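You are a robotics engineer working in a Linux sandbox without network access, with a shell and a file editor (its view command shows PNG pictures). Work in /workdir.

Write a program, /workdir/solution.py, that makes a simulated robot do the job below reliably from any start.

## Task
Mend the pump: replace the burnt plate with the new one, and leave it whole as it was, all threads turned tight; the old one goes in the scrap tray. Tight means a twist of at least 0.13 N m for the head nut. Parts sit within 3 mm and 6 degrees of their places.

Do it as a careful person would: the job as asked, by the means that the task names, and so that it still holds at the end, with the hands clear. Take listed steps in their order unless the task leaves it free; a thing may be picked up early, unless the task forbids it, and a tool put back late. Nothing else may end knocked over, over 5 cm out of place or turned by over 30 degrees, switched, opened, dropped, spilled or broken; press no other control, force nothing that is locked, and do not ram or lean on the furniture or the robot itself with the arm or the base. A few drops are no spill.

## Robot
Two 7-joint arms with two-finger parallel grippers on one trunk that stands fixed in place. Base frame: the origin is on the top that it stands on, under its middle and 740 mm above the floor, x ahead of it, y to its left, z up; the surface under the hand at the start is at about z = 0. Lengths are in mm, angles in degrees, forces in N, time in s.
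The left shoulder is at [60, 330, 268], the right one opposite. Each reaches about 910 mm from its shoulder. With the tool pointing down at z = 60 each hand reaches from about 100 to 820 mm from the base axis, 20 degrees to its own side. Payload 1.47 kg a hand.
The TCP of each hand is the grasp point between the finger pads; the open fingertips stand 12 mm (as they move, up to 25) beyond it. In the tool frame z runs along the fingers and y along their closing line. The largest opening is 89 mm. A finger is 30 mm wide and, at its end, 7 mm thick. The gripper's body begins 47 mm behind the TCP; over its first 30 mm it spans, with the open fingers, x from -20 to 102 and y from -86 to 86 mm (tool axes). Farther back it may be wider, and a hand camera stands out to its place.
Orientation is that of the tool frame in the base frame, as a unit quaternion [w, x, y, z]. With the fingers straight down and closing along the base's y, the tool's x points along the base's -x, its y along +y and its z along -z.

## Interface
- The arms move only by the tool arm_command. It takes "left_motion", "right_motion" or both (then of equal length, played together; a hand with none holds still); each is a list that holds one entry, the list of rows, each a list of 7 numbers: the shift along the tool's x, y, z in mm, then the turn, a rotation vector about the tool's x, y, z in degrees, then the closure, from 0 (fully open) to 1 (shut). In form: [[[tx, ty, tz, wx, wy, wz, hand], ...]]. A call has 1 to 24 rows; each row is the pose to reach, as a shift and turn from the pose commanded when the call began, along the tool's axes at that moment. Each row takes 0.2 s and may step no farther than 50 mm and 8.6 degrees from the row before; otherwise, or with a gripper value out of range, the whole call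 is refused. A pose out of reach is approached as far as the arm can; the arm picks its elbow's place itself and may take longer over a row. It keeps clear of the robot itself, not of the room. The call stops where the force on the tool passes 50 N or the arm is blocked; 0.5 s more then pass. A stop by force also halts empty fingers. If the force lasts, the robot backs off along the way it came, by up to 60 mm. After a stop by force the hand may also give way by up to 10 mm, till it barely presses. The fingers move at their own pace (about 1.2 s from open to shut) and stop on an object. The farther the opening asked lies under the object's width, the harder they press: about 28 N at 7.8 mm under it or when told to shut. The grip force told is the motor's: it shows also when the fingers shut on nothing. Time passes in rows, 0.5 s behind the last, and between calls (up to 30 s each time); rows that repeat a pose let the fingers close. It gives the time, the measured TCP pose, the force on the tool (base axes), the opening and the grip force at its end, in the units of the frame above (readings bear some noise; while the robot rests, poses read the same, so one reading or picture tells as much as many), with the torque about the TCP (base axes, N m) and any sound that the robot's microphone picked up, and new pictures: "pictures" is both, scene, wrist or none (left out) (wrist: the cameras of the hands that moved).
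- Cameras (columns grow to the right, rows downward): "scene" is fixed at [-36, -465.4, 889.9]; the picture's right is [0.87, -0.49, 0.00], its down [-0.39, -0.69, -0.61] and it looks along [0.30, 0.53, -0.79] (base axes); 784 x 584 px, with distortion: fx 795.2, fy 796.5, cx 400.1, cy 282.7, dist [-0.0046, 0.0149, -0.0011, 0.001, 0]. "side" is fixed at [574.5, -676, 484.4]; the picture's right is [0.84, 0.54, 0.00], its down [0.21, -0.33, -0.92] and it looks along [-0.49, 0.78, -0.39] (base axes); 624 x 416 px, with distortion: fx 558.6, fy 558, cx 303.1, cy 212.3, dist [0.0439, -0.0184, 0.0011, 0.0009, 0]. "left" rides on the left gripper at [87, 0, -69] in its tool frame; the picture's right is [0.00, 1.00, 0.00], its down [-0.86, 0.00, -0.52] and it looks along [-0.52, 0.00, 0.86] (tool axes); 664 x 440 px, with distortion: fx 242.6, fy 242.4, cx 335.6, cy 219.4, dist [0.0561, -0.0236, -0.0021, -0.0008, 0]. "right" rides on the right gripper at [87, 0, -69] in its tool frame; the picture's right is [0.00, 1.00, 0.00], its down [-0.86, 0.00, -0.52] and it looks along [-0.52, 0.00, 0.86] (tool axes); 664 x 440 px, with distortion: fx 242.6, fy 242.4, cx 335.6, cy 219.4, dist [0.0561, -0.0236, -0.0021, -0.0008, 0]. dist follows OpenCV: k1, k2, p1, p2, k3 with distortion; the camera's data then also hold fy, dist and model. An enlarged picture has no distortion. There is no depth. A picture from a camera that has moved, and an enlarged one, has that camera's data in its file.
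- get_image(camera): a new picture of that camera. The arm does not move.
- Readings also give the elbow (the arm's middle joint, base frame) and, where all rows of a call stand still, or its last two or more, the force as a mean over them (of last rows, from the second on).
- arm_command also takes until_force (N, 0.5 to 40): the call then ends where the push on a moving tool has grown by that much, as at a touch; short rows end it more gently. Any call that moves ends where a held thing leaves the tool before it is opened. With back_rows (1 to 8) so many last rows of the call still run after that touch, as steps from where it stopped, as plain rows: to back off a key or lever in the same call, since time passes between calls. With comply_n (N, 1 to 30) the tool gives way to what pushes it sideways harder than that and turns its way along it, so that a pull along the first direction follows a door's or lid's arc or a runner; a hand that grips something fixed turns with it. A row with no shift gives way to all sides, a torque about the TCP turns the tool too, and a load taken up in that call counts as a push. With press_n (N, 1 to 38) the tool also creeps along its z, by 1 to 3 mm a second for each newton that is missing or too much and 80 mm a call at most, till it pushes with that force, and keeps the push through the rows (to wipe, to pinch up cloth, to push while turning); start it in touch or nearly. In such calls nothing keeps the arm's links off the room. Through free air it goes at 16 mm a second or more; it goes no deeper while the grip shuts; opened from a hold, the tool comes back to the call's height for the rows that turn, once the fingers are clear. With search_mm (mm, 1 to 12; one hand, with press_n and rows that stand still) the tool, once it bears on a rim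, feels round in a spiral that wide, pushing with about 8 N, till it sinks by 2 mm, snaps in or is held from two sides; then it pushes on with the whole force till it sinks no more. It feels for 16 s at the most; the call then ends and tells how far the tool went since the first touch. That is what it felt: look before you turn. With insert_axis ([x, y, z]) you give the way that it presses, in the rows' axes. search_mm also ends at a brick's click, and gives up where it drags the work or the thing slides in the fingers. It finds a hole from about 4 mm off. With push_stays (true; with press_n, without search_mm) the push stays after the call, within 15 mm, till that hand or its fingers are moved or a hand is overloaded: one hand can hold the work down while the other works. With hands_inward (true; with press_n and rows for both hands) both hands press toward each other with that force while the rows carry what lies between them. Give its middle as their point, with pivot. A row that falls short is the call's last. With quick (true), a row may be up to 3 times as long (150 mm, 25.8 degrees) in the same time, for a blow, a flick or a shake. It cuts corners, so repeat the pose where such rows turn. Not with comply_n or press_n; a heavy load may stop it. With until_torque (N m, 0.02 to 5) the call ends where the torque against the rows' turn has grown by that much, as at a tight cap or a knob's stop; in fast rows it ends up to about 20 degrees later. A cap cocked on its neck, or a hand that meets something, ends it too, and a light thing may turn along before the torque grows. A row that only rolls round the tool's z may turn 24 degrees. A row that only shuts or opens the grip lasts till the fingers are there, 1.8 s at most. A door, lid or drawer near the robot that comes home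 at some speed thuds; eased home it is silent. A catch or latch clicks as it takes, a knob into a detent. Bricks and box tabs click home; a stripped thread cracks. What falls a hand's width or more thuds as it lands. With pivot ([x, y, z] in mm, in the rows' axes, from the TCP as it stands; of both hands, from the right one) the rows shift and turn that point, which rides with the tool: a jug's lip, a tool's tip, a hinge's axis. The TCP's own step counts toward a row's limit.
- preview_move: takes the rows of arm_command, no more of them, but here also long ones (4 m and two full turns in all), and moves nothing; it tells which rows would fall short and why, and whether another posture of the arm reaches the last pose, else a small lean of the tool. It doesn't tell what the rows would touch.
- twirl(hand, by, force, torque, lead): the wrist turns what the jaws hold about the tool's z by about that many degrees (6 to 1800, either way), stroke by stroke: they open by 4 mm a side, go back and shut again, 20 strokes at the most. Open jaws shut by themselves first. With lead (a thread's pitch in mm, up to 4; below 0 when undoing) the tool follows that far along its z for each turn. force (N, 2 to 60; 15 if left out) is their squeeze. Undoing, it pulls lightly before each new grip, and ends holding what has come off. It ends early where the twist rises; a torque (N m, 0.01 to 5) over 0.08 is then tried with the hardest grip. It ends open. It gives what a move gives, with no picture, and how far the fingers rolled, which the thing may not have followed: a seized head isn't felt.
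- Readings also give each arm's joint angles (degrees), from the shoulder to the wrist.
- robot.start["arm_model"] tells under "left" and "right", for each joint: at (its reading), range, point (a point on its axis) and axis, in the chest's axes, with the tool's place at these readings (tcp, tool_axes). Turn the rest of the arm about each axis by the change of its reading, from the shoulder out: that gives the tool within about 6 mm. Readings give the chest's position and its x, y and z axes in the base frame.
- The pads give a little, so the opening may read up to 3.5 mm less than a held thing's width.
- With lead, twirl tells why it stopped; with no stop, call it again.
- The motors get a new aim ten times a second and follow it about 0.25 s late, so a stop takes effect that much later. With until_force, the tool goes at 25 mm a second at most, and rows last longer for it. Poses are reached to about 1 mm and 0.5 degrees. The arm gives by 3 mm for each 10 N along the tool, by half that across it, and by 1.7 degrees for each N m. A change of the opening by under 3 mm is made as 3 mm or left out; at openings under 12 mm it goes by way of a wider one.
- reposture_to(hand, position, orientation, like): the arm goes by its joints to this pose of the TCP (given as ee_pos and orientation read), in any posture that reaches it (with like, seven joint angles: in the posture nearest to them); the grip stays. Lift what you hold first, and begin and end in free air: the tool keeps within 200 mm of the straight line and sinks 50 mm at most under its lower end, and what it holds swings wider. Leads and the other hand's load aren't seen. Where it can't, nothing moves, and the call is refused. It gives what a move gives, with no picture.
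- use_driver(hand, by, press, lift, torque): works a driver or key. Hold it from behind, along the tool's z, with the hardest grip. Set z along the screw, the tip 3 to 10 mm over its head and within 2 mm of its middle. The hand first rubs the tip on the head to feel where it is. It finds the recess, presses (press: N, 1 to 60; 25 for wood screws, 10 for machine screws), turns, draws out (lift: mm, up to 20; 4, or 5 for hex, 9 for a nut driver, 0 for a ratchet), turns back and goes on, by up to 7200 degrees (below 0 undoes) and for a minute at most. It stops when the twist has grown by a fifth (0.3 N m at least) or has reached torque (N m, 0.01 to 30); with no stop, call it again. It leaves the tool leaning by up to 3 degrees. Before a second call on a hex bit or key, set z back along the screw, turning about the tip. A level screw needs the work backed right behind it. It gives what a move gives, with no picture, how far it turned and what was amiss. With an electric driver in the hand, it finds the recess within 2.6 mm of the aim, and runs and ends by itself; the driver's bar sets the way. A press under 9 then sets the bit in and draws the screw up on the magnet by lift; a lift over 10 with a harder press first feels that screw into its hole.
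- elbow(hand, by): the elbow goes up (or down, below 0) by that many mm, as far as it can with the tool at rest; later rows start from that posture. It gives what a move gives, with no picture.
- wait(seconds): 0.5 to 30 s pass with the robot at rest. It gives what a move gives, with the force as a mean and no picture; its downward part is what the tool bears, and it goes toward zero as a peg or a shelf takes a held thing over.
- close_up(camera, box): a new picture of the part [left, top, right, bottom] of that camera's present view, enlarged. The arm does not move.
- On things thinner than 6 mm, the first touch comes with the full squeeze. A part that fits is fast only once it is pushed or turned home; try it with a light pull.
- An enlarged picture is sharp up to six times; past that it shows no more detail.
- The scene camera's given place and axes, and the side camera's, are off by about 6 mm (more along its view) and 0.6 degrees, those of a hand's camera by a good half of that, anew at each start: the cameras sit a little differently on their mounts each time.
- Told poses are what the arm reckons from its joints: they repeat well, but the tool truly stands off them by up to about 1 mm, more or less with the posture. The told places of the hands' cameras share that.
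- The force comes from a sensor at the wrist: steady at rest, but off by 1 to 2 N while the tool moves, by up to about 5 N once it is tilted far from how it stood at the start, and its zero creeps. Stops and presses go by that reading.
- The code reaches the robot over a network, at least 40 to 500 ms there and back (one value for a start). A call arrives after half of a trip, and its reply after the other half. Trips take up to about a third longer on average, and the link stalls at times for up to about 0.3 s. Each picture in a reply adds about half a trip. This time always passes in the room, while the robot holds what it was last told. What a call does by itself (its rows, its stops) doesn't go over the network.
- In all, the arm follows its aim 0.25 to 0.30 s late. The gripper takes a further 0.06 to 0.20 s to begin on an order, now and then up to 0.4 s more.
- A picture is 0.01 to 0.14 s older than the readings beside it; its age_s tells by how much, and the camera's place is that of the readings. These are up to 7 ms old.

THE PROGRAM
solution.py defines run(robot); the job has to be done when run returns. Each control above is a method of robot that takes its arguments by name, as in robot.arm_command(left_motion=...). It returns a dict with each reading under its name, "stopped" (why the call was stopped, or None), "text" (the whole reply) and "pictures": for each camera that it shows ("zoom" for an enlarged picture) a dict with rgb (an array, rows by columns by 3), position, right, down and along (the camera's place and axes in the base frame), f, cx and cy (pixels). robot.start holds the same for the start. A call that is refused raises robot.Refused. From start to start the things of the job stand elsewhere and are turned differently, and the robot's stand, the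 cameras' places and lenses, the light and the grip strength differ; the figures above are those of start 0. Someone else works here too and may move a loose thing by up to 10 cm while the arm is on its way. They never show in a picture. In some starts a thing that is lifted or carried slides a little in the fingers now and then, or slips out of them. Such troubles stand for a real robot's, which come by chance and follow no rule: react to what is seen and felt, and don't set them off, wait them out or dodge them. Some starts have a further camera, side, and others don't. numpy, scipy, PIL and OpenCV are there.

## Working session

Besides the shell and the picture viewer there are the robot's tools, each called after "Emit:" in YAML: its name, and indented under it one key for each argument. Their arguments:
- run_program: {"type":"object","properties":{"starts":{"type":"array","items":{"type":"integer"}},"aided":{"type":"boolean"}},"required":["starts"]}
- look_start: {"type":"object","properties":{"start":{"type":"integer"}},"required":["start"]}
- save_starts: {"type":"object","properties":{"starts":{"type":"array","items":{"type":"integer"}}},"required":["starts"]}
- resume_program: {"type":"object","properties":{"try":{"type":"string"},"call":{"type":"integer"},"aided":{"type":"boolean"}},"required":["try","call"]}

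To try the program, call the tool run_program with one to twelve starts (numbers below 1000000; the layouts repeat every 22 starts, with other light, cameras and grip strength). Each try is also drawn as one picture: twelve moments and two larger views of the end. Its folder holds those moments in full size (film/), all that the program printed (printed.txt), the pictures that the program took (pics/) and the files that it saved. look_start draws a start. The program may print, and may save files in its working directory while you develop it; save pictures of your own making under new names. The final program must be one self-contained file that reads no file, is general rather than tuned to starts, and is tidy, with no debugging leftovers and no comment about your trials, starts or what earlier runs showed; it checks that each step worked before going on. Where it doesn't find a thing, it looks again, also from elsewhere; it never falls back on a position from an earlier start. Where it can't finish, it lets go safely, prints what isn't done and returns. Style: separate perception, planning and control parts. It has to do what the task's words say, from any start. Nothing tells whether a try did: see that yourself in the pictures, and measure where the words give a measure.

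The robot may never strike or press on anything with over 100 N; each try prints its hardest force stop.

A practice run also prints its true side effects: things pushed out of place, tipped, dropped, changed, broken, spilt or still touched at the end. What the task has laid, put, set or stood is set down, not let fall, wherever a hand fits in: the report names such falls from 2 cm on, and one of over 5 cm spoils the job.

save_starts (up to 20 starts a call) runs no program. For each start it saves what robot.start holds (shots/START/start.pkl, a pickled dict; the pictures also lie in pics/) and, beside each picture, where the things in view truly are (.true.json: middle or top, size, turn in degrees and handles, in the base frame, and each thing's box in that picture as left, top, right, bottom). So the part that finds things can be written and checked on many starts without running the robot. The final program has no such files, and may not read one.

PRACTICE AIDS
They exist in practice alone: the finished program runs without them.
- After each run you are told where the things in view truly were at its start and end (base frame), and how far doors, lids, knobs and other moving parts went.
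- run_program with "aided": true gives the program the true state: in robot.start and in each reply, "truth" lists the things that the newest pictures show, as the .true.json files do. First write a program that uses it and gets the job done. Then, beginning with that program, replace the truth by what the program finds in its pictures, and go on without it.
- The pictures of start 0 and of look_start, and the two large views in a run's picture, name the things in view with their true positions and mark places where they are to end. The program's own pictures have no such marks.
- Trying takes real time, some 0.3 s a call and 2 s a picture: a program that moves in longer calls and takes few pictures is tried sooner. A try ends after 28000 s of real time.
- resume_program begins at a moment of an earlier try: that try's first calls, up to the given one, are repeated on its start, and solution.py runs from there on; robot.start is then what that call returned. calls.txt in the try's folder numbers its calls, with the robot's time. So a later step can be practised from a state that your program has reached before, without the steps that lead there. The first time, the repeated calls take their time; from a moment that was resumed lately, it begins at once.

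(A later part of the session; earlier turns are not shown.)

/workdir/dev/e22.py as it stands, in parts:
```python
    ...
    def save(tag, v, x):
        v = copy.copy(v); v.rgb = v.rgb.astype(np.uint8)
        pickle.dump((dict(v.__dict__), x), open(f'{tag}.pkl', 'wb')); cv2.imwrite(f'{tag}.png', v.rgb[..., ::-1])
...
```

Emit:
run_program:
  starts: [206,210,200,212,219,199,203,208,214,216,201,205]

```text
start 206: the program ran to its end; ended at 1529 s after 773 calls; force stops 0; side effects: none; picture: runs/045_start206/film.png
truly, at the start (base frame, mm): new plate middle [344.0, -382.0, 5.0], turned -114.0 degrees; finned cylinder head middle [200.0, -170.0, 106.0], turned -90.0 degrees; red air shroud middle [200.0, -170.0, 133.0], turned -90.0 degrees; head nut middle [167.0, -123.0, 133.0], turned -90.0 degrees; head nut middle [233.0, -123.0, 133.0], turned -90.0 degrees; head nut middle [167.0, -217.0, 133.0], turned -90.0 degrees; head nut middle [233.0, -217.0, 133.0], turned -90.0 degrees; burnt plate middle [200.0, -170.0, 85.0], turned -90.0 degrees; scrap top [150.0, 159.0, 4.0], turned -106.0 degrees; pump leaflet middle [553.0, -190.0, 133.0], turned -90.0 degrees
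truly, at the end (base frame, mm): new plate middle [200.0, -170.0, 85.0], turned -90.0 degrees; finned cylinder head middle [200.0, -171.0, 106.0], turned -90.0 degrees; red air shroud middle [200.0, -171.0, 133.0], turned -90.0 degrees; head nut middle [167.0, -123.0, 133.0], turned 25.0 degrees; head nut middle [233.0, -123.0, 133.0], turned 13.0 degrees; head nut middle [167.0, -217.0, 133.0], turned -46.0 degrees; head nut middle [233.0, -217.0, 133.0], turned -2.0 degrees; burnt plate middle [155.0, 157.0, 9.0], turned -108.0 degrees; scrap top [150.0, 159.0, 4.0], turned -106.0 degrees
While bringing the shroud to its seat: the jaws did not close on it.
Looking for the shroud.
The first nut is tight at 0.22 N m.
The second nut is tight at 0.23 N m.
The third nut is tight at 0.20 N m.
The fourth nut is tight at 0.21 N m.
The pump is mended, and the burnt plate is in the scrap tray.

start 210: the program ran to its end; ended at 1535 s after 777 calls; force stops 0; side effects: none; picture: runs/045_start210/film.png
truly, at the start (base frame, mm): new plate middle [318.0, -211.0, 5.0], turned 82.0 degrees; finned cylinder head middle [200.0, -120.0, 106.0], turned -90.0 degrees; red air shroud middle [200.0, -120.0, 133.0], turned -90.0 degrees; head nut middle [167.0, -73.0, 133.0], turned -90.0 degrees; head nut middle [233.0, -73.0, 133.0], turned -90.0 degrees; head nut middle [167.0, -167.0, 133.0], turned -90.0 degrees; head nut middle [233.0, -167.0, 133.0], turned -90.0 degrees; burnt plate middle [200.0, -120.0, 85.0], turned -90.0 degrees; scrap top [171.0, 145.0, 4.0], turned -92.0 degrees; pump leaflet middle [538.0, -69.0, 133.0], turned -97.0 degrees
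truly, at the end (base frame, mm): new plate middle [200.0, -120.0, 85.0], turned -90.0 degrees; finned cylinder head middle [199.0, -120.0, 106.0], turned -90.0 degrees; red air shroud middle [199.0, -120.0, 133.0], turned -90.0 degrees; head nut middle [167.0, -73.0, 133.0], turned 32.0 degrees; head nut middle [233.0, -73.0, 133.0], turned 18.0 degrees; head nut middle [167.0, -167.0, 133.0], turned 20.0 degrees; head nut middle [233.0, -167.0, 133.0], turned 12.0 degrees; burnt plate middle [171.0, 148.0, 9.0], turned -93.0 degrees; scrap top [171.0, 145.0, 4.0], turned -92.0 degrees
While bringing the new plate to its seat: it did not come to rest at the right height.
Looking for the new plate.
The first nut is tight at 0.24 N m.
The second nut is tight at 0.23 N m.
The third nut is tight at 0.21 N m.
The fourth nut is tight at 0.22 N m.
The pump is mended, and the burnt plate is in the scrap tray.

start 200: the program ran to its end; ended at 1741 s after 776 calls; force stops 0; side effects: none; picture: runs/045_start200/film.png
truly, at the start (base frame, mm): new plate middle [138.0, -533.0, 5.0], turned -85.0 degrees; finned cylinder head middle [250.0, -420.0, 106.0], turned -90.0 degrees; red air shroud middle [250.0, -420.0, 133.0], turned -90.0 degrees; head nut middle [217.0, -373.0, 133.0], turned -90.0 degrees; head nut middle [283.0, -373.0, 133.0], turned -90.0 degrees; head nut middle [217.0, -467.0, 133.0], turned -90.0 degrees; head nut middle [283.0, -467.0, 133.0], turned -90.0 degrees; burnt plate middle [250.0, -420.0, 85.0], turned -90.0 degrees; scrap top [191.0, -170.0, 4.0], turned -57.0 degrees; red-handled valve middle [316.0, 89.0, 38.0], turned -90.0 degrees; pump leaflet middle [508.0, -235.0, 133.0], turned -93.0 degrees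; push-in coupler middle [322.0, 143.0, 40.0], turned -90.0 degrees; push-in gauge middle [267.0, 89.0, 32.0], turned -90.0 degrees; push-in coupler middle [322.0, 197.0, 40.0], turned -90.0 degrees; white flow valve middle [261.0, 143.0, 35.0], turned -90.0 degrees; bronze silencer middle [212.0, 89.0, 36.0], turned -90.0 degrees
truly, at the end (base frame, mm): new plate middle [249.0, -421.0, 85.0], turned -90.0 degrees; finned cylinder head middle [251.0, -421.0, 106.0], turned -90.0 degrees; red air shroud middle [250.0, -421.0, 133.0], turned -90.0 degrees; head nut middle [217.0, -373.0, 133.0], turned -115.0 degrees; head nut middle [283.0, -373.0, 133.0], turned 11.0 degrees; head nut middle [217.0, -467.0, 133.0], turned 41.0 degrees; head nut middle [283.0, -467.0, 133.0], turned -126.0 degrees; burnt plate middle [197.0, -174.0, 9.0], turned -60.0 degrees; scrap top [191.0, -170.0, 4.0], turned -57.0 degrees
The first nut is tight at 0.20 N m.
The second nut is tight at 0.23 N m.
The third nut is tight at 0.24 N m.
The fourth nut is tight at 0.22 N m.
The pump is mended, and the burnt plate is in the scrap tray.

start 212: the program ran to its end; ended at 1600 s after 808 calls; force stops 0; side effects: none; picture: runs/045_start212/film.png
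truly, at the start (base frame, mm): new plate middle [269.0, -348.0, 5.0], turned 173.0 degrees; finned cylinder head middle [200.0, -170.0, 106.0], turned -90.0 degrees; red air shroud middle [200.0, -170.0, 133.0], turned -90.0 degrees; head nut middle [167.0, -123.0, 133.0], turned -90.0 degrees; head nut middle [233.0, -123.0, 133.0], turned -90.0 degrees; head nut middle [167.0, -217.0, 133.0], turned -90.0 degrees; head nut middle [233.0, -217.0, 133.0], turned -90.0 degrees; burnt plate middle [200.0, -170.0, 85.0], turned -90.0 degrees; scrap top [201.0, 109.0, 4.0], turned -92.0 degrees; pump leaflet middle [491.0, -39.0, 133.0], turned -91.0 degrees; scrap tray middle [201.0, 109.0, 11.0], turned -92.0 degrees
truly, at the end (base frame, mm): new plate middle [200.0, -169.0, 85.0], turned -90.0 degrees; finned cylinder head middle [200.0, -170.0, 106.0], turned -90.0 degrees; red air shroud middle [199.0, -170.0, 133.0], turned -90.0 degrees; head nut middle [167.0, -123.0, 133.0], turned 27.0 degrees; head nut middle [233.0, -123.0, 133.0], turned 12.0 degrees; head nut middle [167.0, -217.0, 133.0], turned -48.0 degrees; head nut middle [233.0, -217.0, 133.0], turned 0.0 degrees; burnt plate middle [205.0, 111.0, 9.0], turned -90.0 degrees; scrap top [201.0, 109.0, 4.0], turned -92.0 degrees
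While bringing the cylinder head to its seat: the hand met something on its way down.
Looking for the cylinder head.
Looking for the cylinder head.
While bringing the cylinder head to its seat: it did not slide as planned.
The first nut is tight at 0.21 N m.
The second nut is tight at 0.22 N m.
The third nut is tight at 0.22 N m.
The fourth nut is tight at 0.22 N m.
The pump is mended, and the burnt plate is in the scrap tray.

start 219: the program ran to its end; ended at 2177 s after 910 calls; force stops 0; side effects: none; picture: runs/045_start219/film.png
truly, at the start (base frame, mm): new plate middle [79.0, -189.0, 5.0], turned 48.0 degrees; finned cylinder head middle [200.0, -220.0, 106.0], turned -90.0 degrees; red air shroud middle [200.0, -220.0, 133.0], turned -90.0 degrees; head nut middle [167.0, -173.0, 133.0], turned -90.0 degrees; head nut middle [233.0, -173.0, 133.0], turned -90.0 degrees; head nut middle [167.0, -267.0, 133.0], turned -90.0 degrees; head nut middle [233.0, -267.0, 133.0], turned -90.0 degrees; burnt plate middle [200.0, -220.0, 85.0], turned -90.0 degrees; scrap top [251.0, 125.0, 4.0], turned -70.0 degrees; pump leaflet middle [528.0, -222.0, 133.0], turned -81.0 degrees; scrap tray middle [251.0, 125.0, 11.0], turned -70.0 degrees
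truly, at the end (base frame, mm): new plate middle [200.0, -221.0, 85.0], turned 90.0 degrees; finned cylinder head middle [199.0, -220.0, 106.0], turned -90.0 degrees; red air shroud middle [201.0, -220.0, 133.0], turned -90.0 degrees; head nut middle [167.0, -173.0, 133.0], turned -38.0 degrees; head nut middle [233.0, -173.0, 133.0], turned 5.0 degrees; head nut middle [167.0, -267.0, 133.0], turned -65.0 degrees; head nut middle [233.0, -267.0, 133.0], turned -32.0 degrees; burnt plate middle [254.0, 129.0, 9.0], turned -72.0 degrees; scrap top [251.0, 125.0, 4.0], turned -70.0 degrees
While bringing the cylinder head to its seat: it did not come to rest at the right height.
The first nut is tight at 0.21 N m.
The second nut is tight at 0.24 N m.
The third nut is tight at 0.24 N m.
While bringing the fourth nut to its seat: it has slid in the fingers.
The fourth nut is tight at 0.20 N m.
The pump is mended, and the burnt plate is in the scrap tray.

start 199: the program ran to its end; ended at 1602 s after 794 calls; force stops 0; side effects: none; picture: runs/045_start199/film.png
truly, at the start (base frame, mm): new plate middle [104.0, -653.0, 5.0], turned -36.0 degrees; finned cylinder head middle [200.0, -470.0, 106.0], turned -90.0 degrees; red air shroud middle [200.0, -470.0, 133.0], turned -90.0 degrees; head nut middle [167.0, -423.0, 133.0], turned -90.0 degrees; head nut middle [233.0, -423.0, 133.0], turned -90.0 degrees; head nut middle [167.0, -517.0, 133.0], turned -90.0 degrees; head nut middle [233.0, -517.0, 133.0], turned -90.0 degrees; burnt plate middle [200.0, -470.0, 85.0], turned -90.0 degrees; scrap top [170.0, -162.0, 4.0], turned -80.0 degrees; red-handled valve middle [266.0, 39.0, 38.0], turned -90.0 degrees; push-in gauge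 middle [217.0, 39.0, 32.0], turned -90.0 degrees; push-in coupler middle [272.0, 93.0, 40.0], turned -90.0 degrees; white flow valve middle [211.0, 93.0, 35.0], turned -90.0 degrees; bronze silencer middle [162.0, 39.0, 36.0], turned -90.0 degrees; push-in coupler middle [272.0, 147.0, 40.0], turned -90.0 degrees; black end cap middle [162.0, 93.0, 23.0], turned -90.0 degrees
truly, at the end (base frame, mm): new plate middle [201.0, -471.0, 85.0], turned -90.0 degrees; finned cylinder head middle [200.0, -470.0, 106.0], turned -90.0 degrees; red air shroud middle [200.0, -470.0, 133.0], turned -91.0 degrees; head nut middle [167.0, -423.0, 133.0], turned -11.0 degrees; head nut middle [233.0, -423.0, 133.0], turned -7.0 degrees; head nut middle [167.0, -517.0, 133.0], turned 23.0 degrees; head nut middle [233.0, -517.0, 133.0], turned 40.0 degrees; burnt plate middle [171.0, -161.0, 9.0], turned 101.0 degrees; scrap top [170.0, -162.0, 4.0], turned -80.0 degrees
While bringing the shroud aside: the shroud has slipped out.
Looking for the shroud.
While bringing the cylinder head aside: it has slid in the fingers.
While bringing the burnt plate to the scrap tray: it has slid in the fingers.
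While bringing the cylinder head to its seat: it has slid in the fingers.
While bringing the cylinder head to its seat: it did not come to rest at the right height.
While bringing the shroud to its seat: the shroud has slipped out.
Looking for the shroud.
The first nut is tight at 0.21 N m.
The second nut is tight at 0.21 N m.
The third nut is tight at 0.31 N m.
The fourth nut is tight at 0.23 N m.
The pump is mended, and the burnt plate is in the scrap tray.

start 203: the program ran to its end; ended at 1530 s after 757 calls; force stops 0; side effects: none; picture: runs/045_start203/film.png
truly, at the start (base frame, mm): new plate middle [218.0, -72.0, 5.0], turned -103.0 degrees; finned cylinder head middle [250.0, -220.0, 106.0], turned -90.0 degrees; red air shroud middle [250.0, -220.0, 133.0], turned -90.0 degrees; head nut middle [217.0, -173.0, 133.0], turned -90.0 degrees; head nut middle [283.0, -173.0, 133.0], turned -90.0 degrees; head nut middle [217.0, -267.0, 133.0], turned -90.0 degrees; head nut middle [283.0, -267.0, 133.0], turned -90.0 degrees; burnt plate middle [250.0, -220.0, 85.0], turned -90.0 degrees; scrap top [157.0, 134.0, 4.0], turned -66.0 degrees; pump leaflet middle [585.0, -260.0, 133.0], turned -77.0 degrees; scrap tray middle [157.0, 134.0, 11.0], turned -66.0 degrees; red-handled valve middle [316.0, 289.0, 38.0], turned -90.0 degrees
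truly, at the end (base frame, mm): new plate middle [250.0, -220.0, 85.0], turned -90.0 degrees; finned cylinder head middle [250.0, -220.0, 106.0], turned -91.0 degrees; red air shroud middle [250.0, -220.0, 133.0], turned -91.0 degrees; head nut middle [217.0, -173.0, 133.0], turned 11.0 degrees; head nut middle [283.0, -173.0, 133.0], turned -4.0 degrees; head nut middle [217.0, -267.0, 133.0], turned -71.0 degrees; head nut middle [283.0, -267.0, 133.0], turned 40.0 degrees; burnt plate middle [155.0, 137.0, 9.0], turned -66.0 degrees; scrap top [157.0, 134.0, 4.0], turned -66.0 degrees
The first nut is tight at 0.21 N m.
The second nut is tight at 0.22 N m.
The third nut is tight at 0.23 N m.
The fourth nut is tight at 0.23 N m.
The pump is mended, and the burnt plate is in the scrap tray.

start 208: the program ran to its end; ended at 1739 s after 796 calls; force stops 0; side effects: none; picture: runs/045_start208/film.png
truly, at the start (base frame, mm): new plate middle [197.0, -367.0, 5.0], turned 64.0 degrees; finned cylinder head middle [250.0, -220.0, 106.0], turned -90.0 degrees; red air shroud middle [250.0, -220.0, 133.0], turned -90.0 degrees; head nut middle [217.0, -173.0, 133.0], turned -90.0 degrees; head nut middle [283.0, -173.0, 133.0], turned -90.0 degrees; head nut middle [217.0, -267.0, 133.0], turned -90.0 degrees; head nut middle [283.0, -267.0, 133.0], turned -90.0 degrees; burnt plate middle [250.0, -220.0, 85.0], turned -90.0 degrees; scrap top [228.0, 114.0, 4.0], turned -113.0 degrees; pump leaflet middle [546.0, -66.0, 133.0], turned -103.0 degrees; scrap tray middle [228.0, 114.0, 11.0], turned -113.0 degrees
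truly, at the end (base frame, mm): new plate middle [249.0, -221.0, 85.0], turned 90.0 degrees; finned cylinder head middle [249.0, -221.0, 106.0], turned -90.0 degrees; red air shroud middle [249.0, -221.0, 133.0], turned -90.0 degrees; head nut middle [217.0, -173.0, 133.0], turned 10.0 degrees; head nut middle [283.0, -173.0, 133.0], turned -9.0 degrees; head nut middle [217.0, -267.0, 133.0], turned -72.0 degrees; head nut middle [283.0, -267.0, 133.0], turned 42.0 degrees; burnt plate middle [227.0, 113.0, 9.0], turned -112.0 degrees; scrap top [228.0, 114.0, 4.0], turned -113.0 degrees
While getting the new plate within reach: it did not slide as planned.
While bringing the cylinder head to its seat: the hand met something on its way down.
Looking for the cylinder head.
The first nut is tight at 0.21 N m.
The second nut is tight at 0.20 N m.
The third nut is tight at 0.22 N m.
The fourth nut is tight at 0.24 N m.
The pump is mended, and the burnt plate is in the scrap tray.

start 214: the program ran to its end; ended at 1656 s after 777 calls; force stops 0; side effects: none; picture: runs/045_start214/film.png
truly, at the start (base frame, mm): new plate middle [372.0, -429.0, 5.0], turned 137.0 degrees; finned cylinder head middle [250.0, -220.0, 106.0], turned -90.0 degrees; red air shroud middle [250.0, -220.0, 133.0], turned -90.0 degrees; head nut middle [217.0, -173.0, 133.0], turned -90.0 degrees; head nut middle [283.0, -173.0, 133.0], turned -90.0 degrees; head nut middle [217.0, -267.0, 133.0], turned -90.0 degrees; head nut middle [283.0, -267.0, 133.0], turned -90.0 degrees; burnt plate middle [250.0, -220.0, 85.0], turned -90.0 degrees; scrap top [130.0, 142.0, 4.0], turned -97.0 degrees; pump leaflet middle [590.0, -157.0, 133.0], turned -87.0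 degrees
truly, at the end (base frame, mm): new plate middle [250.0, -220.0, 85.0], turned -91.0 degrees; finned cylinder head middle [250.0, -220.0, 106.0], turned -91.0 degrees; red air shroud middle [250.0, -220.0, 133.0], turned -91.0 degrees; head nut middle [217.0, -173.0, 133.0], turned 9.0 degrees; head nut middle [283.0, -173.0, 133.0], turned -11.0 degrees; head nut middle [217.0, -267.0, 133.0], turned -71.0 degrees; head nut middle [283.0, -267.0, 133.0], turned 44.0 degrees; burnt plate middle [130.0, 141.0, 9.0], turned -97.0 degrees; scrap top [130.0, 142.0, 4.0], turned -97.0 degrees
While bringing the new plate to its seat: the jaws did not close on it.
Looking for the new plate.
The first nut is tight at 0.22 N m.
The second nut is tight at 0.21 N m.
The third nut is tight at 0.25 N m.
The fourth nut is tight at 0.22 N m.
The pump is mended, and the burnt plate is in the scrap tray.

start 216: the program ran to its end; ended at 1505 s after 748 calls; force stops 0; side effects: none; picture: runs/045_start216/film.png
truly, at the start (base frame, mm): new plate middle [113.0, -213.0, 5.0], turned -176.0 degrees; finned cylinder head middle [200.0, -70.0, 106.0], turned -90.0 degrees; red air shroud middle [200.0, -70.0, 133.0], turned -90.0 degrees; head nut middle [167.0, -23.0, 133.0], turned -90.0 degrees; head nut middle [233.0, -23.0, 133.0], turned -90.0 degrees; head nut middle [167.0, -117.0, 133.0], turned -90.0 degrees; head nut middle [233.0, -117.0, 133.0], turned -90.0 degrees; burnt plate middle [200.0, -70.0, 85.0], turned -90.0 degrees; scrap top [258.0, 245.0, 4.0], turned -116.0 degrees; pump leaflet middle [571.0, -38.0, 133.0], turned -89.0 degrees; scrap tray middle [258.0, 245.0, 11.0], turned -116.0 degrees
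truly, at the end (base frame, mm): new plate middle [201.0, -70.0, 85.0], turned -90.0 degrees; finned cylinder head middle [200.0, -70.0, 106.0], turned -90.0 degrees; red air shroud middle [201.0, -70.0, 133.0], turned -90.0 degrees; head nut middle [167.0, -23.0, 133.0], turned 35.0 degrees; head nut middle [233.0, -23.0, 133.0], turned 23.0 degrees; head nut middle [167.0, -117.0, 133.0], turned 27.0 degrees; head nut middle [233.0, -117.0, 133.0], turned 16.0 degrees; burnt plate middle [259.0, 242.0, 9.0], turned -117.0 degrees; scrap top [258.0, 245.0, 4.0], turned -116.0 degrees; small parts box lid middle [-323.0, -940.0, 201.0], turned to -0.0 degrees (shut 0.0, open 150.0); small parts box middle [-323.0, -940.0, 176.0], turned -142.0 degrees
truly, parts that move: small parts box lid turns from 0 (shut) to 150 (open) degrees: -0 at the start, -0 to -0 on the way, -0 at the end
The first nut is tight at 0.22 N m.
The second nut is tight at 0.22 N m.
While bringing the third nut to its seat: it has slid in the fingers.
The third nut is tight at 0.22 N m.
The fourth nut is tight at 0.21 N m.
The pump is mended, and the burnt plate is in the scrap tray.

start 201: the program ran to its end; ended at 1707 s after 810 calls; force stops 1, the hardest at 50 N; side effects: none; picture: runs/045_start201/film.png
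truly, at the start (base frame, mm): new plate middle [264.0, -391.0, 5.0], turned -151.0 degrees; finned cylinder head middle [250.0, -220.0, 106.0], turned -90.0 degrees; red air shroud middle [250.0, -220.0, 133.0], turned -90.0 degrees; head nut middle [217.0, -173.0, 133.0], turned -90.0 degrees; head nut middle [283.0, -173.0, 133.0], turned -90.0 degrees; head nut middle [217.0, -267.0, 133.0], turned -90.0 degrees; head nut middle [283.0, -267.0, 133.0], turned -90.0 degrees; burnt plate middle [250.0, -220.0, 85.0], turned -90.0 degrees; scrap top [138.0, 45.0, 4.0], turned -85.0 degrees; pump leaflet middle [525.0, -23.0, 133.0], turned -71.0 degrees; scrap tray middle [138.0, 45.0, 11.0], turned -85.0 degrees
truly, at the end (base frame, mm): new plate middle [251.0, -220.0, 85.0], turned -90.0 degrees; finned cylinder head middle [250.0, -221.0, 106.0], turned -90.0 degrees; red air shroud middle [250.0, -219.0, 133.0], turned -90.0 degrees; head nut middle [217.0, -173.0, 133.0], turned 10.0 degrees; head nut middle [283.0, -173.0, 133.0], turned 73.0 degrees; head nut middle [217.0, -267.0, 133.0], turned -39.0 degrees; head nut middle [283.0, -267.0, 133.0], turned -30.0 degrees; burnt plate middle [138.0, 55.0, 9.0], turned -175.0 degrees; scrap top [138.0, 45.0, 4.0], turned -85.0 degrees
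The first nut is tight at 0.21 N m.
While bringing the second nut to its seat: it has slid in the fingers.
The second nut is tight at 0.23 N m.
The third nut is tight at 0.21 N m.
The fourth nut is tight at 0.22 N m.
The pump is mended, and the burnt plate is in the scrap tray.

start 205: the program ran to its end; ended at 1551 s after 745 calls; force stops 0; side effects: none; picture: runs/045_start205/film.png
truly, at the start (base frame, mm): new plate middle [320.0, -645.0, 5.0], turned 104.0 degrees; finned cylinder head middle [200.0, -470.0, 106.0], turned -90.0 degrees; red air shroud middle [200.0, -470.0, 133.0], turned -90.0 degrees; head nut middle [167.0, -423.0, 133.0], turned -90.0 degrees; head nut middle [233.0, -423.0, 133.0], turned -90.0 degrees; head nut middle [167.0, -517.0, 133.0], turned -90.0 degrees; head nut middle [233.0, -517.0, 133.0], turned -90.0 degrees; burnt plate middle [200.0, -470.0, 85.0], turned -90.0 degrees; scrap top [182.0, -203.0, 4.0], turned -89.0 degrees; pump leaflet middle [520.0, -257.0, 133.0], turned -106.0 degrees; red-handled valve middle [266.0, 39.0, 38.0], turned -90.0 degrees; push-in gauge middle [217.0, 39.0, 32.0], turned -90.0 degrees; push-in coupler middle [272.0, 93.0, 40.0], turned -90.0 degrees; white flow valve middle [211.0, 93.0, 35.0], turned -90.0 degrees; push-in coupler middle [272.0, 147.0, 40.0], turned -90.0 degrees; bronze silencer middle [162.0, 39.0, 36.0], turned -90.0 degrees
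truly, at the end (base frame, mm): new plate middle [199.0, -471.0, 85.0], turned 90.0 degrees; finned cylinder head middle [200.0, -471.0, 106.0], turned -90.0 degrees; red air shroud middle [200.0, -471.0, 133.0], turned -90.0 degrees; head nut middle [167.0, -423.0, 133.0], turned -36.0 degrees; head nut middle [233.0, -423.0, 133.0], turned 54.0 degrees; head nut middle [167.0, -517.0, 133.0], turned 23.0 degrees; head nut middle [233.0, -517.0, 133.0], turned 42.0 degrees; burnt plate middle [185.0, -200.0, 9.0], turned 90.0 degrees; scrap top [182.0, -203.0, 4.0], turned -89.0 degrees
The first nut is tight at 0.22 N m.
The second nut is tight at 0.21 N m.
The third nut is tight at 0.24 N m.
The fourth nut is tight at 0.24 N m.
The pump is mended, and the burnt plate is in the scrap tray.
```

```bash
cd /workdir && ls runs/045_start201 runs/045_start201/film; grep -n -i -E "stop" runs/045_start201/calls.txt | grep -v -i -E "asked|grown|grew" | cut -c1-300 | head; head -5 runs/045_start201/calls.txt | cut -c1-300; cat runs/045_start201/printed.txt; cat tools/mont.py
```

```text
runs/045_start201:
calls.txt
film
film.png
pics
printed.txt
solution.py

runs/045_start201/film:
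00_0s.png
01_51s.png
02_110s.png
03_161s.png
04_259s.png
05_400s.png
06_619s.png
07_811s.png
08_1004s.png
09_1173s.png
10_1447s.png
11_1707s.png
1 4.8 s arm_command
2 5.9 s elbow
3 7.8 s arm_command
4 8.9 s elbow
5 9.1 s get_image
The first nut is tight at 0.21 N m.
While bringing the second nut to its seat: it has slid in the fingers.
The second nut is tight at 0.23 N m.
The third nut is tight at 0.21 N m.
The fourth nut is tight at 0.22 N m.
The pump is mended, and the burnt plate is in the scrap tray.
import sys
from PIL import Image, ImageDraw
out,cols,w=sys.argv[1],int(sys.argv[2]),int(sys.argv[3]); fs=sys.argv[4:]
ims=[Image.open(f).convert('RGB') for f in fs]
ims=[i.resize((w,int(i.height*w/i.width)),Image.LANCZOS) for i in ims]
h=max(i.height for i in ims); rows=(len(ims)+cols-1)//cols
W=Image.new('RGB',(w*cols,h*rows))
for j,i in enumerate(ims):
    ImageDraw.Draw(i).text((3,3),'/'.join(fs[j].split('/')[-3:]),fill=(0,255,0))
    W.paste(i,((j%cols)*w,(j//cols)*h))
W.save(out)
```

View /workdir/runs/045_start201/film.png

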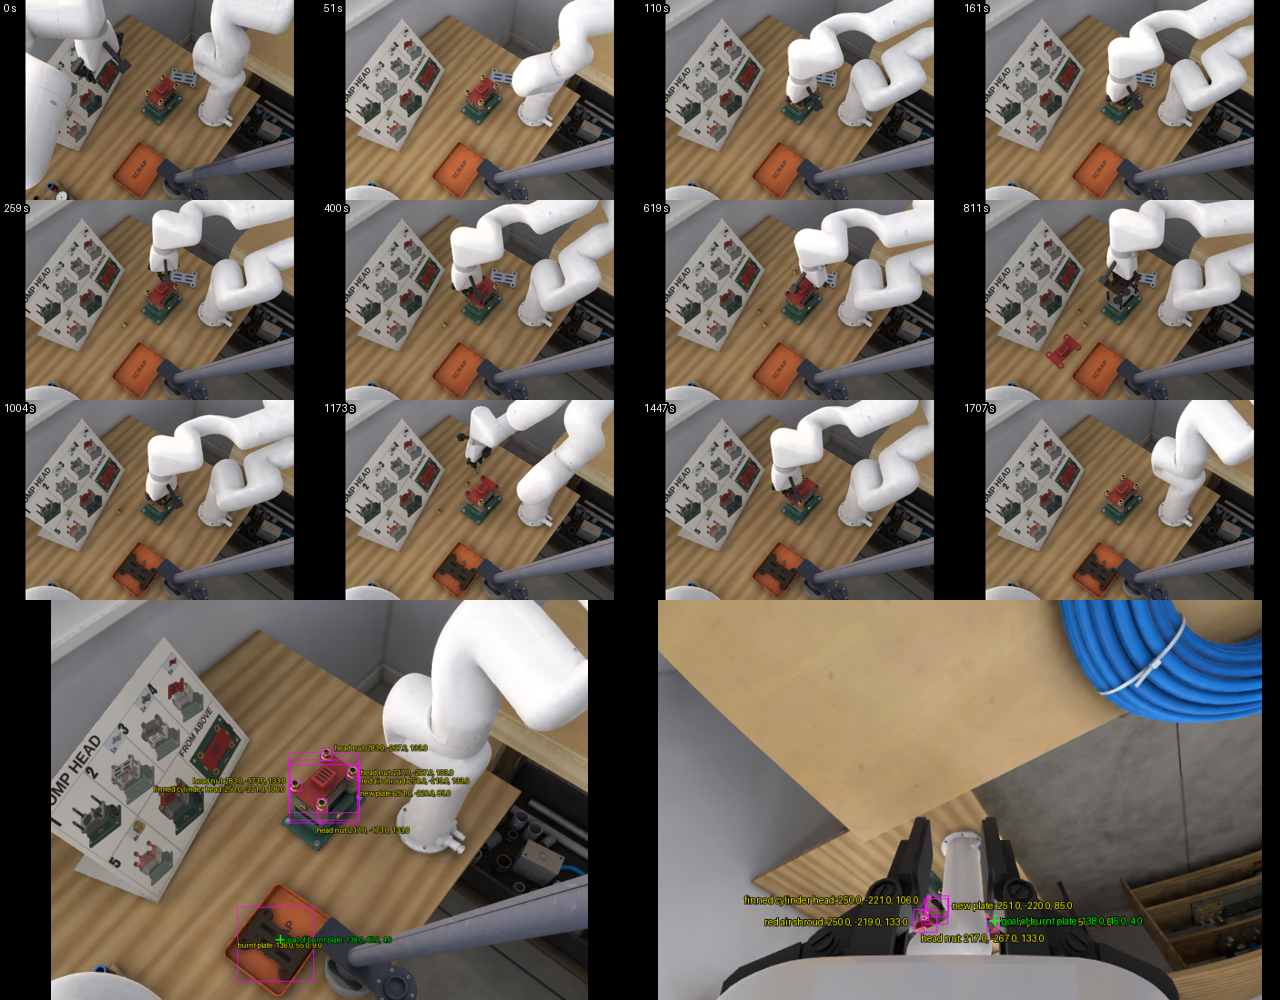

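```bash
cd /workdir && python3 - <<'E'
from PIL import Image, ImageDraw
starts=[206,210,200,212,219,199,203,208,214,216,201,205]
W=Image.new('RGB',(4*480,3*360))
import glob
for i,s in enumerate(starts):
    f=sorted(glob.glob(f'runs/045_start{s}/film/*.png'))[-1]
    im=Image.open(f).convert('RGB'); 
    im=im.resize((480,int(480*im.height/im.width)),Image.LANCZOS)
    ImageDraw.Draw(im).text((4,4),str(s),fill=(0,255,0))
    W.paste(im,((i%4)*480,(i//4)*360))
W.save('dev/ends045.png')
E
awk '{d=$2-p; p=$2; printf "%s:%s(%.1f) ", $1, substr($4,1,3), d} END{print ""}' runs/045_start201/calls.txt | fold -w 4000 | head -c 9000; cat dev/mkh.py | head -40
```

```text
1:arm(4.8) 2:elb(1.1) 3:arm(1.9) 4:elb(1.1) 5:get(0.2) 6:arm(3.7) 7:elb(1.1) 8:get(0.2) 9:arm(3.7) 10:elb(1.7) 11:get(0.3) 12:arm(4.8) 13:elb(1.2) 14:arm(2.2) 15:elb(1.4) 16:arm(4.8) 17:elb(1.3) 18:arm(3.5) 19:elb(1.3) 20:get(0.2) 21:arm(3.7) 22:elb(1.0) 23:get(0.2) 24:arm(3.7) 25:elb(1.6) 26:get(0.3) 27:arm(4.8) 28:elb(1.2) 29:arm(2.2) 30:elb(1.0) 31:arm(8.0) 32:elb(1.3) 33:arm(3.6) 34:elb(1.8) 35:clo(0.3) 36:get(1.7) 37:arm(4.3) 38:elb(1.1) 39:clo(0.2) 40:get(1.7) 41:arm(4.3) 42:elb(1.6) 43:clo(0.2) 44:get(1.8) 45:arm(5.6) 46:elb(1.1) 47:clo(0.2) 48:arm(2.1) 49:arm(1.2) 50:arm(1.7) 51:arm(1.2) 52:arm(1.7) 53:arm(2.8) 54:arm(3.9) 55:arm(1.7) 56:arm(2.8) 57:arm(4.0) 58:arm(1.7) 59:arm(2.8) 60:arm(3.6) 61:arm(1.7) 62:arm(2.7) 63:arm(3.7) 64:arm(1.8) 65:arm(2.7) 66:arm(4.0) 67:arm(1.7) 68:arm(2.8) 69:arm(1.1) 70:arm(0.9) 71:arm(3.4) 72:arm(1.9) 73:arm(2.7) 74:arm(1.1) 75:arm(1.0) 76:arm(3.2) 77:arm(1.7) 78:arm(2.8) 79:arm(1.1) 80:arm(0.9) 81:arm(3.2) 82:arm(1.7) 83:arm(1.8) 84:arm(2.7) 85:arm(1.1) 86:arm(1.2) 87:arm(1.0) 88:arm(3.6) 89:arm(1.5) 90:arm(1.7) 91:arm(2.8) 92:arm(1.1) 93:arm(1.5) 94:arm(2.7) 95:elb(1.0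) 96:clo(0.2) 97:pre(0.8) 98:arm(4.4) 99:elb(1.0) 100:clo(0.2) 101:pre(0.6) 102:arm(1.0) 103:arm(2.7) 104:arm(2.0) 105:arm(1.4) 106:arm(1.1) 107:clo(0.2) 108:arm(3.9) 109:elb(1.1) 110:clo(0.3) 111:arm(1.9) 112:arm(1.1) 113:arm(1.7) 114:arm(1.1) 115:arm(1.7) 116:arm(2.9) 117:arm(3.9) 118:arm(1.8) 119:arm(2.7) 120:arm(4.1) 121:arm(1.8) 122:arm(2.7) 123:arm(4.1) 124:arm(1.7) 125:arm(2.9) 126:arm(3.7) 127:arm(1.8) 128:arm(2.8) 129:arm(4.0) 130:arm(1.7) 131:arm(2.8) 132:arm(1.2) 133:arm(1.0) 134:arm(1.0) 135:arm(3.9) 136:arm(1.8) 137:arm(2.7) 138:arm(1.1) 139:arm(1.0) 140:arm(3.5) 141:arm(1.8) 142:arm(2.7) 143:arm(1.1) 144:arm(1.0) 145:arm(3.2) 146:arm(1.7) 147:arm(1.8) 148:arm(2.7) 149:arm(1.2) 150:arm(0.9) 151:arm(3.2) 152:arm(1.5) 153:arm(1.7) 154:arm(2.8) 155:arm(1.2) 156:arm(1.7) 157:arm(2.7) 158:elb(1.1) 159:clo(0.3) 160:pre(0.8) 161:arm(5.5) 162:arm(1.4) 163:elb(1.0) 164:clo(0.2) 165:pre(0.7) 166:arm(1.2) 167:arm(2.6) 168:arm(2.2) 169:arm(1.4) 170:arm(1.1) 171:clo(0.2) 172:arm(3.6) 173:elb(1.0) 174:clo(0.3) 175:arm(2.1) 176:arm(0.9) 177:arm(1.7) 178:arm(1.2) 179:arm(1.6) 180:arm(2.7) 181:arm(3.9) 182:arm(1.8) 183:arm(2.7) 184:arm(4.0) 185:arm(1.5) 186:arm(2.7) 187:arm(3.2) 188:arm(1.7) 189:arm(2.8) 190:arm(3.3) 191:arm(1.7) 192:arm(2.8) 193:arm(3.6) 194:arm(1.7) 195:arm(2.7) 196:arm(1.1) 197:arm(1.0) 198:arm(3.5) 199:arm(1.7) 200:arm(2.9) 201:arm(1.2) 202:arm(1.2) 203:arm(1.0) 204:arm(3.5) 205:arm(1.6) 206:arm(2.7) 207:arm(1.2) 208:arm(0.9) 209:arm(3.2) 210:arm(1.7) 211:arm(2.0) 212:arm(2.7) 213:arm(1.2) 214:arm(0.9) 215:arm(3.2) 216:arm(1.5) 217:arm(1.8) 218:arm(2.7) 219:arm(1.3) 220:arm(1.5) 221:arm(2.6) 222:elb(1.1) 223:clo(0.2) 224:pre(0.8) 225:arm(3.2) 226:elb(1.0) 227:clo(0.2) 228:pre(0.8) 229:arm(0.9) 230:arm(2.7) 231:arm(2.2) 232:arm(1.4) 233:arm(1.2) 234:clo(0.2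) 235:arm(4.1) 236:elb(1.0) 237:clo(0.2) 238:arm(2.7) 239:arm(1.0) 240:arm(1.9) 241:arm(1.1) 242:arm(1.5) 243:arm(3.7) 244:arm(4.8) 245:arm(1.7) 246:arm(3.7) 247:arm(4.3) 248:arm(1.7) 249:arm(3.8) 250:arm(4.4) 251:arm(1.5) 252:arm(3.8) 253:arm(4.1) 254:arm(1.8) 255:arm(3.7) 256:arm(4.7) 257:arm(1.7) 258:arm(3.8) 259:arm(4.3) 260:arm(1.9) 261:arm(3.7) 262:arm(4.3) 263:arm(1.8) 264:arm(3.7) 265:arm(4.6) 266:arm(1.7) 267:arm(3.8) 268:arm(4.7) 269:arm(1.8) 270:arm(3.8) 271:arm(4.7) 272:arm(1.8) 273:arm(3.7) 274:arm(4.3) 275:arm(1.8) 276:arm(3.7) 277:arm(4.8) 278:arm(1.7) 279:arm(3.7) 280:arm(1.2) 281:arm(0.9) 282:arm(4.3) 283:arm(1.9) 284:arm(3.7) 285:arm(1.2) 286:arm(1.2) 287:arm(0.9) 288:arm(4.8) 289:arm(1.7) 290:arm(3.7) 291:arm(1.2) 292:arm(1.6) 293:arm(4.4) 294:arm(1.7) 295:arm(3.7) 296:arm(1.2) 297:arm(0.9) 298:arm(5.2) 299:arm(1.8) 300:arm(3.7) 301:arm(1.1) 302:arm(1.0) 303:arm(3.4) 304:arm(1.7) 305:arm(2.5) 306:arm(3.8) 307:arm(1.1) 308:arm(0.9) 309:arm(3.4) 310:arm(2.5) 311:arm(1.8) 312:arm(3.8) 313:arm(1.1) 314:arm(1.8) 315:arm(2.7) 316:elb(1.1) 
317:clo(0.2) 318:pre(0.9) 319:arm(4.4) 320:elb(1.0) 321:clo(0.2) 322:pre(0.7) 323:arm(0.9) 324:arm(2.7) 325:arm(2.1) 326:arm(1.3) 327:arm(1.9) 328:clo(0.2) 329:pre(0.5) 330:arm(5.5) 331:arm(3.1) 332:elb(1.0) 333:clo(0.3) 334:pre(0.4) 335:arm(1.0) 336:arm(5.0) 337:arm(1.6) 338:arm(5.0) 339:elb(1.1) 340:clo(0.2) 341:pre(2.3) 342:arm(4.3) 343:elb(1.1) 344:clo(0.2) 345:pre(1.8) 346:arm(0.9) 347:arm(4.7) 348:arm(2.6) 349:arm(1.3) 350:arm(1.5) 351:clo(0.2) 352:pre(0.6) 353:arm(4.4) 354:elb(1.0) 355:clo(0.2) 356:pre(0.5) 357:arm(0.9) 358:arm(5.1) 359:arm(1.6) 360:arm(5.1) 361:elb(1.0) 362:clo(0.3) 363:pre(2.2) 364:arm(3.9) 365:elb(1.1) 366:clo(0.2) 367:pre(1.7) 368:arm(1.0) 369:arm(4.7) 370:arm(2.5) 371:arm(1.3) 372:arm(1.6) 373:clo(0.2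) 374:pre(1.3) 375:arm(4.0) 376:elb(1.0) 377:clo(0.2) 378:pre(0.4) 379:arm(1.0) 380:arm(5.1) 381:arm(1.6) 382:arm(5.1) 383:elb(1.1) 384:clo(0.2) 385:pre(1.8) 386:arm(4.2) 387:elb(1.0) 388:clo(0.2) 389:pre(1.0) 390:arm(0.9) 391:clo(0.2) 392:clo(0.5) 393:pre(1.8) 394:arm(3.9) 395:elb(1.0) 396:clo(0.4) 397:pre(1.0) 398:arm(0.9) 399:clo(0.2) 400:arm(5.0) 401:arm(2.2) 402:arm(1.4) 403:arm(1.6) 404:clo(0.2) 405:pre(0.8) 406:arm(5.0) 407:elb(1.1) 408:arm(2.1) 409:elb(1.1) 410:clo(0.3) 411:pre(0.8) 412:arm(1.3) 413:elb(1.2) 414:clo(0.3) 415:pre(0.5) 416:arm(0.9) 417:arm(5.0) 418:arm(1.6) 419:arm(5.0) 420:elb(1.0) 421:clo(0.2) 422:pre(1.4) 423:arm(3.1) 424:elb(1.0) 425:clo(0.2) 426:pre(1.2) 427:arm(0.9) 428:arm(2.6) 429:arm(2.4) 430:arm(2.4) 431:arm(2.3) 432:arm(1.3) 433:arm(1.6) 434:clo(0.2) 435:pre(0.8) 436:arm(4.0) 437:elb(1.1) 438:clo(0.2) 439:pre(0.5) 440:arm(0.9) 441:arm(5.1) 442:arm(1.5) 443:arm(5.0) 444:elb(1.0) 445:clo(0.3) 446:pre(1.8) 447:arm(4.0) 448:elb(1.0) 449:clo(0.3) 450:pre(1.8) 451:arm(0.9) 452:arm(3.1) 453:arm(2.1) 454:arm(2.2) 455:arm(2.5) 456:arm(1.3) 457:arm(1.5) 458:clo(0.2) 459:pre(0.9) 460:arm(4.4) 461:elb(1.0) 462:clo(0.2) 463:pre(0.4) 464:arm(1.0) 465:arm(5.0) 466:arm(1.5) 467:arm(5.1) 468:elb(1.0) 469:clo(0.3) 470:pre(1.8) 471:arm(4.3) 472:elb(1.1) 473:clo(0.3) 474:pre(1.7) 475:arm(0.9) 476:arm(4.3) 477:arm(2.3) 478:arm(1.1) 479:arm(2.3) 480:arm(1.5) 481:arm(1.6) 482:clo(0.3) 483:pre(1.2) 484:arm(3.3) 485:elb(1.0) 486:clo(0.2) 487:pre(0.4) 488:arm(0.9) 489:arm(3.0) 490:arm(1.4) 491:arm(3.0) 492:elb(1.0) 493:clo(0.2) 494:pre(1.0) 495:arm(4.3) 496:elb(1.0) 497:clo(0.2) 498:pre(0.7) 499:arm(0.9) 500:arm(2.6) 501:arm(2.0) 502:arm(3.8) 503:arm(1.2) 504:arm(0.9) 505:arm(1.3) 506:arm(1.0) 507:arm(2.2) 508:arm(1.8) 509:arm(2.8) 510:arm(3.4) 511:arm(1.8) 512:arm(2.7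) 513:arm(3.5) 514:arm(1.8) 515:arm(2.7) 516:arm(3.5) 517:arm(2.0) 518:arm(3.1) 519:arm(3.5) 520:arm(1.9) 521:arm(3.1) 522:arm(3.4) 523:arm(1.7) 524:arm(2.8) 525:arm(3.7) 526:arm(1.6) 527:arm(3.1) 528:arm(3.4) 529:arm(1.7) 530:arm(5.5) 531:arm(6.0) 532:arm(3.3) 533:arm(1.9) 534:arm(5.8) 535:arm(1.3) 536:arm(1.4) 537:arm(1.3) 538:arm(1.4) 539:arm(1.3) 540:arm(1.3) 541:arm(1.4) 542:arm(1.2) 543:elb(1.2) 544:pre(0.9) 545:arm(3.7) 546:elb(1.1) 547:clo(0.2) 548:pre(0.4) 549:arm(1.0) 550:arm(2.9) 551:arm(1.3) 552:arm(2.9) 553:elb(1.1) 554:clo(0.2) 555:pre(0.9) 556:arm(5.6) 557:arm(1.3) 558:elb(1.1) 559:clo(0.2) 560:pre(0.6) 561:arm(1.0) 562:arm(2.7) 563:arm(1.8) 564:arm(3.8) 565:arm(1.1) 566:arm(1.7) 567:arm(1.2) 568:pre(0.3) 569:arm(4.7) 570:elb(1.0) 571:clo(0.3) 572:clo(0.7) 573:pre(1.1) 574:arm(5.5) 575:arm(1.3) 576:elb(1.0) 577:clo(0.3) 578:pre(0.6) 579:arm(0.9) 580:arm(2.7) 581:arm(2.1) 582:arm(1.4) 583:arm(1.1) 584:clo(0.2) 585:pre(0.9) 586:arm(1.3) 587:elb(1.1) 588:clo(0.3) 589:pre(0.4) 590:arm(0.9) 591:arm(2.9) 592:arm(1.5) 593:arm(3.0) 594:elb(1.0) 595:clo(0.2) 596:pre(0.8) 597:arm(5.6) 598:arm(1.3) 599:elb(1.1) 600:clo(0.3) 601:pre(0.6) 602:arm(0.9) 603:arm(2.7) 604:arm(1.6) 605:arm(3.7) 606:arm(1.2) 607:arm(1.7) 608:arm(1.1) 609:pre(0.3) 610:arm(4.7) 611:elb(1.0) 612:clo(0.3) 613:pre(0.6) 614:arm(1.0) 615:arm(2.6) 616:arm(1.8) 617:arm(3.8) 618:arm(1.2) 619:arm(0.9) 620:arm(2.0) 621:arm(0.9) 622:arm(1.9) 623:arm(1.7) 624:arm(2
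.8) 625:arm(3.3) 626:arm(1.7) 627:arm(3.2) 628:arm(3.6) 629:arm(1.9) 630:arm(3.1) 631:arm(3.3) 632:arm(1.8) 633:arm(3.2) 634:arm(3.6) 635:arm(1.7) 636:arm(3.2) 637:arm(3.9) 638:arm(1.7) 639:arm(3.1) 640:arm(3.8) 641:arm(1.7) 642:arm(3.5) 643:arm(3.5) 644:arm(1.7) 645:arm(5.6) 646:arm(5.5) 647:arm(3.3) 648:arm(1.8) 649:arm(5.6) 650:arm(4.0) 651:arm(1.3) 652:arm(1.4) 653:arm(1.3) 654:arm(1.3) 655:arm(1.2) 656:arm(1.2) 657:elb(1.3) 658:pre(0.8) 659:arm(5.6) 660:arm(2.4) 661:elb(1.1) 662:arm(0.9) 663:elb(1.1) 664:clo(0.2) 665:pre(0.4) 666:arm(0.9) 667:arm(3.0) 668:arm(1.3) 669:arm(3.0) 670:elb(1.1) 671:clo(0.2) 672:pre(0.8) 673:arm(3.1) 674:elb(1.1) 675:clo(0.2) 676:pre(0.6) 677:arm(1.0) 678:arm(2.6) 679:arm(1.7) 680:arm(3.9) 681:arm(1.1) 682:arm(0.9) 683:arm(1.4) 684:arm(0.9) 685:arm(2.3) 686:arm(1.6) 687:arm(3.1) 688:arm(3.4) 689:arm(1.7) 690:arm(2.7) 691:arm(3.7) 692:arm(1.7) 693:arm(3.1) 694:arm(3.4) 695:arm(1.7) 696:arm(3.5) 697:arm(3.2) 698:arm(1.7) 699:arm(3.3) 700:arm(3.2) 701:arfrom rec import *
import zlib, base64, sys
def mk(out, run, pump, plate, tray, body):
    P,D=planner(run,pump,plate,tray); mount=np.zeros(6)
    views=[loadp(f) for f in sorted(glob.glob(f'../runs/{run}/pics/*_zoom.png'))[:3]]
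    for v in views: v.mounting=mount
    pose=calibrate(views,[find_resting(v,PUMP,P.pump.pose,21.0) for v in views]); print(pose[:3,3],mount)
    z=base64.b64encode(zlib.compress(np.uint8(P.clutter/20).tobytes(),9)).decode()
    open(out,'w').write(f'''

def run(robot):
    global _LOG
    import zlib, base64
    _LOG = open('log.txt', 'w')
    r = _Proxy(robot); job = Job(r); P = job.planner; h = job.hands['right']
    h.mounting += {mount.tolist()}; h.calibrated = True; P.main_side = 'right'
    P.clutter = np.frombuffer(zlib.decompress(base64.b64decode('{z}')), np.uint8).reshape(P.clutter.shape).astype(np.float32) * 20
    job.pump = P.pump = Thing('pump', PUMP, frame({pose[:3,3].tolist()}, {yaw_of(pose)}), fitted=True)
    def fitted(n, s, p): seat = job.pump.pose @ frame(p); return Thing(n, s, seat, seat, True)
    def lay(t, x, y, yaw, z=0.0): t.fitted, t.pose = False, frame((x, y, z), yaw)
    job.nuts = [fitted(f'nut {{i}}', NUT, (*s, NUT_SEAT)) for i, s in enumerate(STUDS)]
    job.shroud, job.head, job.burnt_plate = fitted('shroud', SHROUD, (0, 0, SHROUD_SEAT)), fitted('head', HEAD, (0, 0, HEAD_SEAT)), fitted('burnt', BURNT_PLATE, (0, 0, PLATE_SEAT))
    job.new_plate = fitted('new plate', NEW_PLATE, (0, 0, PLATE_SEAT)); lay(job.new_plate, *{plate})
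    job.tray = Thing('tray', TRAY, frame((*{tray[:2]}, 0), {tray[2]}))
    P.things = [job.pump, job.new_plate, job.tray, *job.nuts, job.shroud, job.head, job.burnt_plate]
    try:
{body}
        print('DONE')
    except Exception: print(traceback.format_exc()[-600:])
    job.leave()
''')
if __name__=='__main__':
    mk('e31.py','039_start188',(200,-120),(318,-211,82),(171,145,-92),'''        job.new_plate.pose, job.new_plate.fitted = job.new_plate.seat, True
        lay(job.burnt_plate, 174, 147, -90, 4.0); lay(job.shroud, 320, 135, -90); lay(job.head, 12, 191, -41)
        for n, p in zip(job.nuts, [(304, 30), (349, -30), (365, 30), (350, -120)]): lay(n, *p, -90)
        h.opening = 43.0; h.load = job.head; h.grip = np.linalg.solve(frame((12, 191, 162), -41), h.pose); h.stuck_at = raised(h.pose, 10)
        job.bring(job.head, TO_SEAT)''')
    v=loadp('../runs/039_start178/pics/182_zoom.png'); p=v.point_at(v.size/2,8.0); print(p)
    mk('e32.py','039_start178',(250,-420),(138,-533,-85),(191,-170,-57),f'''        lay(job.nuts[0], {p[0]:.0f}, {p[1]:.0f}, 0); n = job.nuts[1]; lay(n, 330, -420, 0); n.lost = True; h.opening = 8.0
        job.bring(n, ASIDE); job.bring(n, TO_SEAT)''')
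```

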